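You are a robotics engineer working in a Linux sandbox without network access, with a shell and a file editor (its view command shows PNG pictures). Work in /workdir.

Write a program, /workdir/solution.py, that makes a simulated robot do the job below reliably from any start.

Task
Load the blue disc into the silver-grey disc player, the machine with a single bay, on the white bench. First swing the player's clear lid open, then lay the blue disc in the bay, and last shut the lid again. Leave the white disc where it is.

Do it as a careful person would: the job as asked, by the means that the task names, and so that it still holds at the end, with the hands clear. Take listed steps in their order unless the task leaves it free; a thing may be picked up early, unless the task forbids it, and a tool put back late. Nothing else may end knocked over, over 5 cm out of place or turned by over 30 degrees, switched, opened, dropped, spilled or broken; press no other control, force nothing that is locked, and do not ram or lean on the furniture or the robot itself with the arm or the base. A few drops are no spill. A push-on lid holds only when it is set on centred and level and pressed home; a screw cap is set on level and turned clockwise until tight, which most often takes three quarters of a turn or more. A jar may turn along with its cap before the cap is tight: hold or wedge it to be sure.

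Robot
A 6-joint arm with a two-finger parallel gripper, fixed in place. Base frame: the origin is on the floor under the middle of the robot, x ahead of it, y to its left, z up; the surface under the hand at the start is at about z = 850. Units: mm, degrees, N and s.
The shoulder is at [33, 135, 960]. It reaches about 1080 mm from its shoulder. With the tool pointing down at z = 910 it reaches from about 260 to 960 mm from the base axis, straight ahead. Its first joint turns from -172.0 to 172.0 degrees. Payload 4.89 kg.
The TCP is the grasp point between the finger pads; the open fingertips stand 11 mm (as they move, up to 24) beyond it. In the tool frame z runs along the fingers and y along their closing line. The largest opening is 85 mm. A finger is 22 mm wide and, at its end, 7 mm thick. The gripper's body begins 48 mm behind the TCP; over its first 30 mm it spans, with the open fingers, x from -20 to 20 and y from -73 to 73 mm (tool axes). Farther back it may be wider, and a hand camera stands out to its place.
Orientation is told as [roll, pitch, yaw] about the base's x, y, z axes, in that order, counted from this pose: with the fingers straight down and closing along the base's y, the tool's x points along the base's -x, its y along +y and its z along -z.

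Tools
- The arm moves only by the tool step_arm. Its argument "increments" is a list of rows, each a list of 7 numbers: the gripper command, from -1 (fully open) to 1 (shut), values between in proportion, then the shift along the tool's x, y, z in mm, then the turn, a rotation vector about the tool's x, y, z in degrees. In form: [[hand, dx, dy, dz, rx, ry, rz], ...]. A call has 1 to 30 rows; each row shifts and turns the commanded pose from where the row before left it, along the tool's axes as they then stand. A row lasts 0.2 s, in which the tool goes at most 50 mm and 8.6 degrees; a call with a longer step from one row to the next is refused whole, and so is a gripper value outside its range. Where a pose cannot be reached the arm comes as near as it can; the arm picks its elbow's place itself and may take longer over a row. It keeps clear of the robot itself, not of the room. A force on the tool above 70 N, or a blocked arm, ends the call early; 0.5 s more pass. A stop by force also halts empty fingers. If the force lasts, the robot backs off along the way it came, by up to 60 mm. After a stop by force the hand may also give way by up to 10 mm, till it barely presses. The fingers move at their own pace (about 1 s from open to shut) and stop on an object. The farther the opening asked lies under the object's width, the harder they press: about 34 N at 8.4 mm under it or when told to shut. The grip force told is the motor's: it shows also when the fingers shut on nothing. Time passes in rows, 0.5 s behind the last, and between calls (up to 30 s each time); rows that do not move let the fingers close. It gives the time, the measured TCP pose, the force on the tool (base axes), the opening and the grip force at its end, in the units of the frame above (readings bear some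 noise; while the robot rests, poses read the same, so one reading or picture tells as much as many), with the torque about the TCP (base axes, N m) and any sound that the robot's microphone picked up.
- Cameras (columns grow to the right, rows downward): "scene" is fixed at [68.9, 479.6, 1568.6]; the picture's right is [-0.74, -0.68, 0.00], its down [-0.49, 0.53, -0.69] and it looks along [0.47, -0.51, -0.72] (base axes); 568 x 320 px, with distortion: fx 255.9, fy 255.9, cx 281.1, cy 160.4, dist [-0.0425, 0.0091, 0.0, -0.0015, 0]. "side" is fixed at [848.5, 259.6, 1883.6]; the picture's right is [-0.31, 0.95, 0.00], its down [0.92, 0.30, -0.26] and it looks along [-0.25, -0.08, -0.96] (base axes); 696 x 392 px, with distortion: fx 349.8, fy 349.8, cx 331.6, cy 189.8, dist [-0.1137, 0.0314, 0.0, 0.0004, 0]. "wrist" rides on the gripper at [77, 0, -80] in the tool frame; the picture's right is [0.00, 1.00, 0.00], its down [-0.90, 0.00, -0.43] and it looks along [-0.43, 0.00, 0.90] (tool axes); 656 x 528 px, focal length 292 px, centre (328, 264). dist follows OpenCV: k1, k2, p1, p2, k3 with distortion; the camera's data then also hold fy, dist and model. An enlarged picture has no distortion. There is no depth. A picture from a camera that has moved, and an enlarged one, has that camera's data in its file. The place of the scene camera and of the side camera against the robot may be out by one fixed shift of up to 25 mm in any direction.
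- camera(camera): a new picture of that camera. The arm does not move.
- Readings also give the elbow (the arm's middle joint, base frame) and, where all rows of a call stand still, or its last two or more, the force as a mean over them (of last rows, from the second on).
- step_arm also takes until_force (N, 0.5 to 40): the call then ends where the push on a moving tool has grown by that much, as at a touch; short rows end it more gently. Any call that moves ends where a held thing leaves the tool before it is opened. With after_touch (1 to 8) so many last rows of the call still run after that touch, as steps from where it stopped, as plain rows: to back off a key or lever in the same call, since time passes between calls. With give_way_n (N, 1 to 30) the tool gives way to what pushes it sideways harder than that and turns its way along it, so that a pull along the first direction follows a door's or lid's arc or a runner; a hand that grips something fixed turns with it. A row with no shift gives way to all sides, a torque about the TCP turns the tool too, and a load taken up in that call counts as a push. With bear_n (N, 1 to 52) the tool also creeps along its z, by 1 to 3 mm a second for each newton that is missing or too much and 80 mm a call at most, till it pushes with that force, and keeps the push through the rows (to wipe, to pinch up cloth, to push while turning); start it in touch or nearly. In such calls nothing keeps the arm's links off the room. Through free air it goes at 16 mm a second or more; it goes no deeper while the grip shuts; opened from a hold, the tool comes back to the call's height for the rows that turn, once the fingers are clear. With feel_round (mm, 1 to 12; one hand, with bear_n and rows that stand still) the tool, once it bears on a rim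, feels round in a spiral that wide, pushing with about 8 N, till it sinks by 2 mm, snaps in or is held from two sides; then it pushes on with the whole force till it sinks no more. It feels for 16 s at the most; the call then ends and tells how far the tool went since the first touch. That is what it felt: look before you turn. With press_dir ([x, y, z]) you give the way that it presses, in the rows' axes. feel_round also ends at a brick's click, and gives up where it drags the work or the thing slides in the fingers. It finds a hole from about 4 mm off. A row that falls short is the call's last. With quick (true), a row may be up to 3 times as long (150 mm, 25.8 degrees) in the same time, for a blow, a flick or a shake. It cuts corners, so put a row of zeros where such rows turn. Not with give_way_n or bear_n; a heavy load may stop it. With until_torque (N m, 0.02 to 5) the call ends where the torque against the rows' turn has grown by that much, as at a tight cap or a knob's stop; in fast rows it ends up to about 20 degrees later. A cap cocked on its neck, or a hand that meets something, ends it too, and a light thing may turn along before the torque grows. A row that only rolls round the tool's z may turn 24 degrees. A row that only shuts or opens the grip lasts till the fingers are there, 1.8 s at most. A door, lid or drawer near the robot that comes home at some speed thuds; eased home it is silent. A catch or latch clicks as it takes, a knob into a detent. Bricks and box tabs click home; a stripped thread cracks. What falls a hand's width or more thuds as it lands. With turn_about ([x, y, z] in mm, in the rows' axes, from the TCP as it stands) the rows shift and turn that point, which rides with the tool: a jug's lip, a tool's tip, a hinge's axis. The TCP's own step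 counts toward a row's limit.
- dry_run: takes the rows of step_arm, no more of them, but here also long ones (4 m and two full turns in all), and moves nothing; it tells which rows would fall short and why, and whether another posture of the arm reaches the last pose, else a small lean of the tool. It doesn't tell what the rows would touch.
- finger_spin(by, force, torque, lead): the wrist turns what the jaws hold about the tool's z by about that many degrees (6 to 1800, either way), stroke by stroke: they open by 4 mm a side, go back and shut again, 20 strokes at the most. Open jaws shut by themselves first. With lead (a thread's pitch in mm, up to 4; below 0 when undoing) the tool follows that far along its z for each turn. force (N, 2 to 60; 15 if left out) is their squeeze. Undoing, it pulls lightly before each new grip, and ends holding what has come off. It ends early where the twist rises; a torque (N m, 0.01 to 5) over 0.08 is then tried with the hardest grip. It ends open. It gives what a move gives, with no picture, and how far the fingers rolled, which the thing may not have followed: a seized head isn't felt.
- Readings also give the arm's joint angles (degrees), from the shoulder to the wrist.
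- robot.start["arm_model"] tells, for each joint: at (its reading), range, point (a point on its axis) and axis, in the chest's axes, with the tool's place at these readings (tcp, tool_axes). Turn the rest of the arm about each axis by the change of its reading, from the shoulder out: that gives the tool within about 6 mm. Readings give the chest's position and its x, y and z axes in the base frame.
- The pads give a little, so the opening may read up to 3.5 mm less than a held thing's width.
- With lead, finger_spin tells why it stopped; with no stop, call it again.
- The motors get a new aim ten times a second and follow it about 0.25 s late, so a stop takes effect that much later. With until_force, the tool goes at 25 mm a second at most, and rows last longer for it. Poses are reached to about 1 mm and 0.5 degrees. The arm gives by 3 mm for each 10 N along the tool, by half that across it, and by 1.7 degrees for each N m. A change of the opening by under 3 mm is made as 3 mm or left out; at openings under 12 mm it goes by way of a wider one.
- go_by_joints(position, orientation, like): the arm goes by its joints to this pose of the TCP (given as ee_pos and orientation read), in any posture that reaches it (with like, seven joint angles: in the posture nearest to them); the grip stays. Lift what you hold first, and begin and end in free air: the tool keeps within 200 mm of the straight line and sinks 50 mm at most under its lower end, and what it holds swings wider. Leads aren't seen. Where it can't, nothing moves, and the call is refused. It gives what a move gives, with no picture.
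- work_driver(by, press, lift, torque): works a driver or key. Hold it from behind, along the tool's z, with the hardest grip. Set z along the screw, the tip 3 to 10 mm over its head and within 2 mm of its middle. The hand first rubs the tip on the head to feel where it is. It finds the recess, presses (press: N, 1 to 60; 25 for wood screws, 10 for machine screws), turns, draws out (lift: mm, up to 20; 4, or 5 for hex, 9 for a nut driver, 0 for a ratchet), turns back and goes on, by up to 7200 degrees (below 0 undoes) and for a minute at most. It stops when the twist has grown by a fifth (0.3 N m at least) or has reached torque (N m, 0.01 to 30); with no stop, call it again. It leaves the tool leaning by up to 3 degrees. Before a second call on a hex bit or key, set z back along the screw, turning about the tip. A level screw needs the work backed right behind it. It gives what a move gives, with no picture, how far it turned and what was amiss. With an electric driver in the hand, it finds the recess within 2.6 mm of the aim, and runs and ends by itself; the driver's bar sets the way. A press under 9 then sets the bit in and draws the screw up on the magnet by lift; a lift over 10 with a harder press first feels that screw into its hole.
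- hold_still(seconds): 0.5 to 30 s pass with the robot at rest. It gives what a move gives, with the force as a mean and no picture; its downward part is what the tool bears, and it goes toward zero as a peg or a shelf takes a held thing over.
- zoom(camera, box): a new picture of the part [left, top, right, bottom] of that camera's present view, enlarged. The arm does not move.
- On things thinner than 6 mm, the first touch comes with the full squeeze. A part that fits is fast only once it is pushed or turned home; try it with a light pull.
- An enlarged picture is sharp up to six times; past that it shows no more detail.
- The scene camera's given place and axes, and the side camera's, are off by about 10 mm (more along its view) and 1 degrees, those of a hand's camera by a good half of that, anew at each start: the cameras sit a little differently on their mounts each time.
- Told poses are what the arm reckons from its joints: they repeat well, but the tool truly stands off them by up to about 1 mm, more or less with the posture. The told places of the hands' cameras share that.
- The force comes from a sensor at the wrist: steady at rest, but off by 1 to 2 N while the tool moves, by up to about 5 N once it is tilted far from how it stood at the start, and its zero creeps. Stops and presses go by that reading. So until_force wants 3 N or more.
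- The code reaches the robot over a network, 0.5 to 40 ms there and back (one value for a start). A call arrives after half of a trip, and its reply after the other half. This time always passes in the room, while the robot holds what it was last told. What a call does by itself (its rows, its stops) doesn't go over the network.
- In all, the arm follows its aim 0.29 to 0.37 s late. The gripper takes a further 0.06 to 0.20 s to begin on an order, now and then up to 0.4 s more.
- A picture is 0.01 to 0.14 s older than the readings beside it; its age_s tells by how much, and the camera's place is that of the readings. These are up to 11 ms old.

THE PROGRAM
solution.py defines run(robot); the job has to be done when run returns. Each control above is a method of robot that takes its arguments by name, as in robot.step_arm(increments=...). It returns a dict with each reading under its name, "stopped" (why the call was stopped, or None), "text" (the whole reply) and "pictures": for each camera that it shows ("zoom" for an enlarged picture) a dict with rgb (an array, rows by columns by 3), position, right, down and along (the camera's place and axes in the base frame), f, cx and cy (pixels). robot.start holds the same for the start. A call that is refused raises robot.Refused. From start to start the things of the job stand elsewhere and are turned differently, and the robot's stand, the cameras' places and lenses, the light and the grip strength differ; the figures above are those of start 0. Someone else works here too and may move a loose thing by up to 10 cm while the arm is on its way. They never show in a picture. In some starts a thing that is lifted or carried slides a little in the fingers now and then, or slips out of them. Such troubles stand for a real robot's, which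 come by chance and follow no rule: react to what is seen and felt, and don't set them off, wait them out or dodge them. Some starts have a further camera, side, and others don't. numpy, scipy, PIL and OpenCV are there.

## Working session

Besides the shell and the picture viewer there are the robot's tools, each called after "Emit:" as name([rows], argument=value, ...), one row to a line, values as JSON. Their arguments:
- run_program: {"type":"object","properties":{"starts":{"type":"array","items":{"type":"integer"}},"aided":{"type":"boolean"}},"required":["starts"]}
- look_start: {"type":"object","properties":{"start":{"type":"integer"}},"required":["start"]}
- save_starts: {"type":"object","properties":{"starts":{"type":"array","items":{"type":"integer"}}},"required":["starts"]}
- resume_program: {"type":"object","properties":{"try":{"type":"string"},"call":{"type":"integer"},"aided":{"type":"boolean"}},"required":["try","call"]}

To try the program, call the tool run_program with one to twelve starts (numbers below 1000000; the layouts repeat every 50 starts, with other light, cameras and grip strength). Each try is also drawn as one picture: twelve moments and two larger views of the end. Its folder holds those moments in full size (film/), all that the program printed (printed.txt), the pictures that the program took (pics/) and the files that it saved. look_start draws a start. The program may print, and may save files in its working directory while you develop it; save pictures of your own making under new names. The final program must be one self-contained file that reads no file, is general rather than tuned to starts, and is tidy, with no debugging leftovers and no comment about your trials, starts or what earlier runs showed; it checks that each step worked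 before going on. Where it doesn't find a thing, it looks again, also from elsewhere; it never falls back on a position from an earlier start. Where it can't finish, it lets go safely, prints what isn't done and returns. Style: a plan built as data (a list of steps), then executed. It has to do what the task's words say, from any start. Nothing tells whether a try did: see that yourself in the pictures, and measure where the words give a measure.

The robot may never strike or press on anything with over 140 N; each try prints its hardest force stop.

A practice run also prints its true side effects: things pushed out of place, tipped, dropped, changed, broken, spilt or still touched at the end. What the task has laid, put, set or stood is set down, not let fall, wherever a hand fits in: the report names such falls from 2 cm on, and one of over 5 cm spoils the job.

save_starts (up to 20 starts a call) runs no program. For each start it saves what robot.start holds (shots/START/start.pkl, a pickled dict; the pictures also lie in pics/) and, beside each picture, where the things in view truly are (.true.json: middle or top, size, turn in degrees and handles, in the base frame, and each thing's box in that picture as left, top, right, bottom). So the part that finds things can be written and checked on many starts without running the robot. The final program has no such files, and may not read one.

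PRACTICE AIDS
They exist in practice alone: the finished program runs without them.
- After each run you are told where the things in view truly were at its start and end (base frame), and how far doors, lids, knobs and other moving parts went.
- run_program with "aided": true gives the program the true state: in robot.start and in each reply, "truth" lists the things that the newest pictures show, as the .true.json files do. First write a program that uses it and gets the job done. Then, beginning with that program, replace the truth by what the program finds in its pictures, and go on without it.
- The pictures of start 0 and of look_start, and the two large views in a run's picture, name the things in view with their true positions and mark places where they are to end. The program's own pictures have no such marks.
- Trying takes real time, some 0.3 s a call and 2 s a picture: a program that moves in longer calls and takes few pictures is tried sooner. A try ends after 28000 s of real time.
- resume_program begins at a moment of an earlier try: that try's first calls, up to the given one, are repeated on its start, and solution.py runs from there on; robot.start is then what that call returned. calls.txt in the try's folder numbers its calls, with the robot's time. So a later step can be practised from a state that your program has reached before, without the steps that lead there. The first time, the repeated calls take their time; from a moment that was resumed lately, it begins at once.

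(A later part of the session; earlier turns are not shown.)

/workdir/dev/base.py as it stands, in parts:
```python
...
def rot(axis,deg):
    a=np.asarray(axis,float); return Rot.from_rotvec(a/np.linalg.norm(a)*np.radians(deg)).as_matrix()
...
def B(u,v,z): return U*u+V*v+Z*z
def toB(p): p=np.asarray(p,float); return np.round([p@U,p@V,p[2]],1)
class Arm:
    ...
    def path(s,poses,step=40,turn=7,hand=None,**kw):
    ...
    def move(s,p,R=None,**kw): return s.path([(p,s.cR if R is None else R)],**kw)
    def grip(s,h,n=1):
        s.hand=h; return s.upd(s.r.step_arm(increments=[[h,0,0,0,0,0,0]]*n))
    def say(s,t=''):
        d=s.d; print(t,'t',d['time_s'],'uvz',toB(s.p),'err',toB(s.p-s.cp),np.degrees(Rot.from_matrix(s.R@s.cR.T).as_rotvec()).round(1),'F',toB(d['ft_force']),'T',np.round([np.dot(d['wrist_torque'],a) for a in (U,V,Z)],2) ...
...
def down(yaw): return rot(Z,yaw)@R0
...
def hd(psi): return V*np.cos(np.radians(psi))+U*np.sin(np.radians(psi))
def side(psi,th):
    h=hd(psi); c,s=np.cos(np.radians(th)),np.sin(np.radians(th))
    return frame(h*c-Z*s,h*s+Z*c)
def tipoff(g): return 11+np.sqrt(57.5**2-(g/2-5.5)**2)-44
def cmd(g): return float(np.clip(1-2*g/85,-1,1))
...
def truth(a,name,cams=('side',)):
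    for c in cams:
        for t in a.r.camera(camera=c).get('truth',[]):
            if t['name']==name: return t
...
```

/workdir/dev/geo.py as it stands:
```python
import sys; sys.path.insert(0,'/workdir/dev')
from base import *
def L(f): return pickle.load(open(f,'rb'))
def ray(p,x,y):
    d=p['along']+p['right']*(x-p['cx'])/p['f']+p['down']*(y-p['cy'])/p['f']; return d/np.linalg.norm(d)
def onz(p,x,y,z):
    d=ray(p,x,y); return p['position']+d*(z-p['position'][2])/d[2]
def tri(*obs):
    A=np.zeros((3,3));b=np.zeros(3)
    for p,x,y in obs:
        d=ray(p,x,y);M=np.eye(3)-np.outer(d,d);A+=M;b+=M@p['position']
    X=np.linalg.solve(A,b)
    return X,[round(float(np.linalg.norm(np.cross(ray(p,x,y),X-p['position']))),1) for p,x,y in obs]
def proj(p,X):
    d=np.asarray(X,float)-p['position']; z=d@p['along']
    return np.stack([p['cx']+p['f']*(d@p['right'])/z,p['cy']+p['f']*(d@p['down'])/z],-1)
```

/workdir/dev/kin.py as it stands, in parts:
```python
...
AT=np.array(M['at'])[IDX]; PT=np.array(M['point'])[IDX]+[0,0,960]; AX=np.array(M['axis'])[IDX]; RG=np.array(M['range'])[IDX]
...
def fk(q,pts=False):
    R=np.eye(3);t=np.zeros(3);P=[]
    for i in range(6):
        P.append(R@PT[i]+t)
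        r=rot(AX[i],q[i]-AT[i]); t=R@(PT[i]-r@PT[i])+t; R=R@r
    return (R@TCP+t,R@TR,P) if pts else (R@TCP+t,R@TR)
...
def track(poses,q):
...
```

View /workdir/v/a.png

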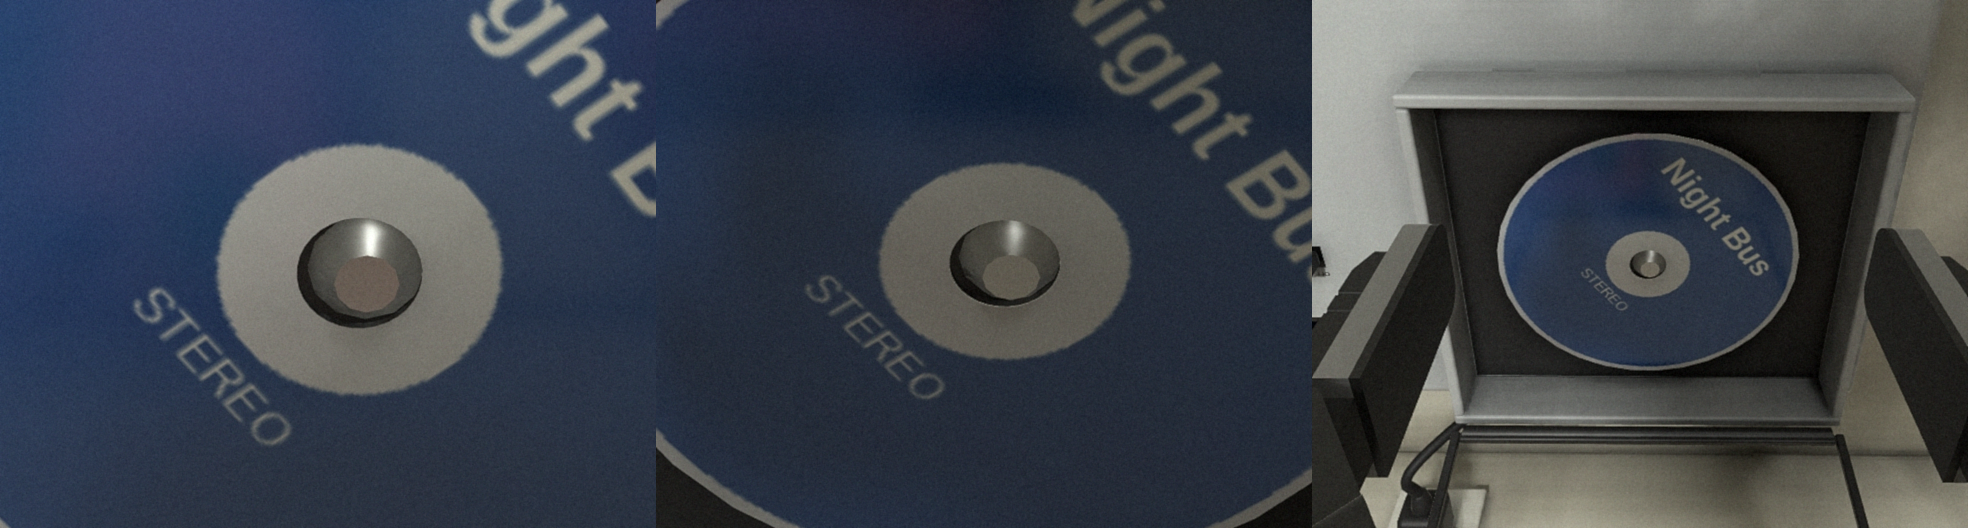

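```bash
cd /workdir; cat > /tmp/k.py <<'E'
import sys; sys.path.insert(0,'/workdir/dev')
from kin import *
np.set_printoptions(precision=0,suppress=True,linewidth=200)
print('place')
for bu,bv in ((350,685),(450,685),(350,785),(450,785),(520,785)):
  for psi in (-47,):
    for th in (24,45):
        tcp=B(bu,bv,965 if th<30 else 950)-hd(psi)*62
        o=track([(B(bu,bv-200,1100),down(45)),(tcp+Z*100-V*200,side(psi,90)),(tcp-V*200,side(psi,th)),(tcp,side(psi,th))],AT.copy())
        q,er=o[-1]; P=fk(q,1)[2]
        print(bu,bv,psi,th,q,round(er),'w1',toB(P[3]).round(),'w1b',toB(P[4]).round(),'w2',toB(P[5]).round())
print('lid')
def lidpose(bay,ang,t,r=165,n=1,back=0):
    hinge=bay+V*79.2+Z*25
    Q=rot(U,-ang)
    tip=hinge+Q@(-V*r+Z*n)
    R=rot(U,t)@down(45)
    return tip-R[:,2]*(tipoff(43)+back),R
for bu,bv in ((350,685),(450,685),(350,785),(450,785),(520,785)):
    bay=B(bu,bv,910)
    for ang,t in((0,50),(97,40),(97,50)):
        o=track([(B(bu,bv-200,1100),down(45)),lidpose(bay,0,50),lidpose(bay,ang,t)],AT.copy()); print(bu,bv,ang,t,o[-1][0],round(o[-1][1]))
    for nm,p,R in (('hub',bay+Z*33,down(45)),('hubt',bay+Z*33,rot(U,10)@down(45)),('look',bay+Z*200-V*20,down(45)),('look',bay+Z*130,down(45)),('lookt',bay+Z*170-V*80,rot(U,25)@down(45))):
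        o=track([(B(bu,bv-200,1100),down(45)),(p,R)],AT.copy()); print('   ',nm,o[-1][0],round(o[-1][1]))
E
python3 /tmp/k.py
```

```text
place
350 685 -47 24 [-15.  35.  84.  85.  29. -37.] 0 w1 [ 548.  340. 1119.] w1b [ 485.  450. 1119.] w2 [ 490.  554. 1023.]
350 685 -47 45 [-11.  31.  86. 105.  46. -18.] 0 w1 [ 511.  366. 1143.] w1b [ 440.  471. 1143.] w2 [ 469.  574. 1050.]
450 685 -47 24 [-19.  45.  64.  71.  31. -43.] 0 w1 [ 643.  344. 1126.] w1b [ 587.  458. 1126.] w2 [ 590.  554. 1023.]
450 685 -47 45 [-15.  41.  69.  93.  48. -24.] 0 w1 [ 600.  368. 1150.] w1b [ 537.  478. 1150.] w2 [ 569.  574. 1050.]
350 785 -47 24 [ -8.  44.  72.  93.  26. -24.] 0 w1 [ 558.  435. 1101.] w1b [ 483.  537. 1101.] w2 [ 490.  654. 1023.]
350 785 -47 45 [ -5.  41.  71. 106.  45.  -9.] 0 w1 [ 527.  465. 1132.] w1b [ 445.  562. 1132.] w2 [ 469.  674. 1050.]
450 785 -47 24 [-13.  54.  49.  74.  28. -33.] 0 w1 [ 652.  438. 1113.] w1b [ 584.  545. 1113.] w2 [ 590.  654. 1023.]
450 785 -47 45 [ -9.  51.  52.  92.  46. -16.] 0 w1 [ 615.  466. 1140.] w1b [ 541.  568. 1140.] w2 [ 569.  674. 1050.]
520 785 -47 24 [-15.  67.  24.  58.  29. -37.] 0 w1 [ 718.  440. 1118.] w1b [ 655.  550. 1118.] w2 [ 660.  654. 1023.]
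520 785 -47 45 [-12.  61.  32.  79.  47. -19.] 0 w1 [ 679.  466. 1144.] w1b [ 609.  573. 1144.] w2 [ 639.  674. 1050.]
lid
350 685 0 50 [-13.  18. 125. 176.  50. -45.] 0
350 685 97 40 [  5.  24.  81. 138.  66. -33.] 0
350 685 97 50 [  3.  23.  89. 154.  59. -30.] 0
    hub [  9.  33.  77. 110.  90. -36.] 0
    hubt [  6.  29.  86. 123.  84. -38.] 0
    look [  8.  26.  62.  88.  90. -37.] 0
    look [  9.  30.  67.  97.  90. -36.] 0
    lookt [ -3.   9.  97. 124.  72. -45.] 0
450 685 0 50 [-18.  24. 114. 166.  47. -52.] 0
450 685 97 40 [ -1.  31.  70. 131.  62. -39.] 0
450 685 97 50 [ -3.  30.  78. 146.  55. -36.] 0
    hub [  2.  40.  66. 105.  90. -43.] 0
    hubt [  0.  35.  75. 118.  83. -44.] 0
    look [  1.  35.  49.  84.  90. -44.] 0
    look [  2.  37.  55.  92.  90. -43.] 0
    lookt [ -9.  17.  87. 119.  70. -51.] 0
350 785 0 50 [ -3.  27. 111. 177.  55. -36.] 0
350 785 97 40 [ 10.  37.  61. 132.  68. -28.] 0
350 785 97 50 [  8.  36.  70. 149.  63. -25.] 0
    hub [ 13.  46.  54. 100.  90. -32.] 0
    hubt [ 11.  41.  66. 115.  84. -33.] 0
    look [ 12.  43.  35.  78.  90. -33.] 0
    look [ 13.  45.  42.  87.  90. -32.] 0
    lookt [  4.  21.  83. 123.  74. -38.] 0
450 785 0 50 [-10.  33. 101. 168.  51. -42.] 0
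450 785 97 40 [  4.  45.  47. 124.  65. -34.] 0
450 785 97 50 [  2.  42.  58. 142.  59. -31.] 0
    hub [  7.  54.  39.  93.  90. -38.] 0
    hubt [  5.  48.  53. 109.  84. -39.] 0
    look [  6.  61.  -0.  62.  90. -39.] 1
    look [  7.  56.  21.  77.  90. -38.] 0
    lookt [ -2.  28.  72. 117.  72. -44.] 0
520 785 0 50 [-13.  37.  92. 161.  49. -46.] 0
520 785 97 40 [  0.  53.  33. 116.  63. -37.] 0
520 785 97 50 [ -1.  49.  46. 135.  56. -34.] 0
    hub [  4.  64.  20.  84.  90. -41.] 0
    hubt [  2.  55.  40. 103.  83. -43.] 0
    look [  2.  62.  -0.  66.  90. -43.] 26
    look [  3.  67.  -0.  69.  90. -42.] 15
    lookt [ -6.  34.  62. 112.  71. -48.] 0
```

```bash
cd /workdir; cat > dev/e2.py <<'E'
LOG={}
def shot(a,name,box=None):
    d=a.r.zoom(camera='wrist',box=box) if box else a.r.camera(camera='wrist')
    p=dict(d['pictures']['zoom' if box else 'wrist']); p['truth']=d.get('truth'); p['tp']=a.p; p['tR']=a.R; p['gap']=a.d['finger_gap']
    pickle.dump(p,open(name+'.pkl','wb'))
    return {t['name']:t for t in (d.get('truth') or [])}
def tr(a,name,key='centre'):
    t=truth(a,name,('wrist','side','scene')); return np.array(t[key]) if t else None
def lidpose(bay,ang,r=165,n=1,back=0):
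    hinge=bay+V*79.2+Z*25
    tip=hinge+rot(U,-ang)@(-V*r+Z*n)
    R=rot(U,50-8*ang/100)@down(45)
    return tip-R[:,2]*(tipoff(43)+back),R
def run(robot):
    a=Arm(robot)
    T={t['name']:t for t in robot.start['truth']}
    bay=np.array(T['player bay']['top']); d0=np.array(T['master disc']['centre'])
    a.move([430,80,1280],rot([0,1,0],-20)@down(0)); a.say('survey'); shot(a,'survey')
    az=np.degrees(np.arctan2(d0[1],d0[0])); rad=np.array([d0[0],d0[1],0]); rad/=np.linalg.norm(rad); lat=np.cross(Z,rad)
    for k,(yaw,h,r,l) in enumerate([(0,300,-30,0),(90,280,-30,0),(90,150,0,0),(0,150,0,90),(0,150,0,-90),(-90,150,0,0),(-90,280,-30,0)]):
        a.move(d0+Z*h+rad*r+lat*l,down(az+yaw),turn=8.5,step=48); a.say(f'cal{k}'); T=shot(a,f'cal{k}')
        if 'master disc' in T: print('   disc',toB(T['master disc']['centre']))
    a.move(bay-V*70+Z*210,rot(U,12)@down(45),turn=8.5,step=48); a.say('look'); shot(a,'look0')
    a.path([lidpose(bay+Z*60,0,back=40),lidpose(bay,0,back=30)],hand=cmd(64)); a.say(); shot(a,'pre')
    a.move(*lidpose(bay,0),step=8,until_force=6); a.say()
    a.grip(cmd(39),3); a.say('grip')
    a.path([lidpose(bay,x) for x in np.linspace(0,97,25)[1:]],until_force=15); a.say('up')
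    a.grip(cmd(64),2)
    a.move(*lidpose(bay,97,back=70)); shot(a,'opened')
    a.move(bay-V*70+Z*210,rot(U,12)@down(45),hand=-1); a.say('look'); shot(a,'look1')
    EDGE=bay@V-440
    d=tr(a,'master disc')
    ustar=np.clip(d@U,max(330,bay@U-130),min(620,bay@U+220))
    for k in range(8):
        a.move(d+V*40+Z*140,down(45),hand=1); T=shot(a,f'disc{k}')
        d=np.array(T['master disc']['centre']) if 'master disc' in T else tr(a,'master disc')
        print('   disc',toB(d))
        if abs(d@U-ustar)>25: goal=B(ustar,d@V,851)
        elif d@V-EDGE>27: goal=B(d@U,EDGE+21,851)
        else: break
        p=d+V*20
        a.move(p+Z*(24+8))
        a.move(p+Z*(24-6),step=2,until_force=4)
        a.path([(a.cp-Z*3.3,a.cR),(a.cp-Z*3.3+(goal-d),a.cR)],step=6); a.say('drag')
        a.move(a.cp+Z*20); d=goal
    psi=-22; h=hd(psi); reach=71
    tcp=d-h*reach-Z*0.4
    a.path([(tcp+Z*190-h*20,side(psi,80)),(tcp+Z*100-h*40,side(psi,30)),(tcp-h*40,side(psi,0))],hand=cmd(25),turn=8.5); a.say('before')
    a.move(tcp,step=8,until_force=4); a.say('in')
    a.grip(1,2); a.say('grip')
    def inhand(t):
        c=tr(a,'master disc'); print(t,'INHAND',None if c is None else (a.R.T@(c-a.p)).round(1),a.d['finger_gap'],a.d['stopped'])
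        if a.d['stopped']: print(a.d['text'])
        return c
    inhand('grip'); shot(a,'held0',[262,120,394,226])
    a.path([(tcp+Z*40,side(psi,0)),(tcp+Z*95+V*30,side(psi,12))],step=15,turn=4); inhand('lift'); shot(a,'held1',[262,120,394,226])
    psi=-47; h=hd(psi); th=24
    def pose(rim,th,g):
        R=side(psi,th); return rim-R[:,2]*(reach-60)+R[:,1]*g/2,R
    far=bay+h*59+Z*1
    def rim(al): return far-h*120*np.cos(np.radians(al))+Z*120*np.sin(np.radians(al))
    a.path([pose(rim(th)+Z*45-V*200,th,0),pose(rim(th)+Z*45,th,0)],step=25,turn=4); a.say('over'); c=inhand('over'); shot(a,'over'); shot(a,'held2',[262,120,394,226])
    if a.d['finger_gap']<0.6:
        print('LOST',toB(c) if c is not None else None); return
    def rel():
        t=truth(a,'master disc',('wrist','side','scene')); d=np.array(t['centre'])-bay
        print('      disc along %.1f across %.1f z %.1f tilt %s'%(d@h,d@np.cross(h,Z),d[2],t['tilt']),t['foot_top_z'])
    a.path([pose(rim(th)+Z*1,th,0)],step=8,until_force=4); a.say('down'); inhand('down');  shot(a,'held3',[262,120,394,226])
    a.path([pose(rim(th)+Z*1,th,13)],hand=cmd(15)); a.grip(a.hand,2); a.say('loose')
    a.path([pose(rim(18),38,15)],step=5,turn=3,until_force=4); a.say('low'); shot(a,'loose'); rel()
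    a.path([pose(rim(12),48,15)],step=3,turn=3,until_force=4); a.say('low'); rel()
    a.path([(a.cp-a.cR[:,2]*18-h*2,a.cR)],step=3); 
    a.move(a.cp-a.cR[:,2]*50,step=20); a.say('back'); rel()
    a.move(bay-V*70+Z*210,rot(U,12)@down(45),hand=-1); a.say('look'); shot(a,'look2')
    a.move(bay-V*10+Z*130,down(45)); a.say('look'); shot(a,'look3')
    a.path([(bay-V*70+Z*230,rot(U,20)@down(45)),lidpose(bay,97,back=50)],hand=cmd(64)); shot(a,'preshut')
    a.move(*lidpose(bay,97),step=8,until_force=6); a.say()
    a.grip(cmd(39),3); a.say('grip')
    a.path([lidpose(bay,x) for x in np.r_[np.linspace(97,5,24)[1:],3,1.5,0,-1]],until_force=12); a.say('shut'); print(a.d['text'])
    a.grip(cmd(64),2)
    a.move(*lidpose(bay,0,back=70))
    a.move(bay-V*70+Z*210,rot(U,12)@down(45),hand=-1); a.say('look'); shot(a,'look4')
E
cat dev/base.py dev/e2.py > solution.py
```

```text
(no output)
```

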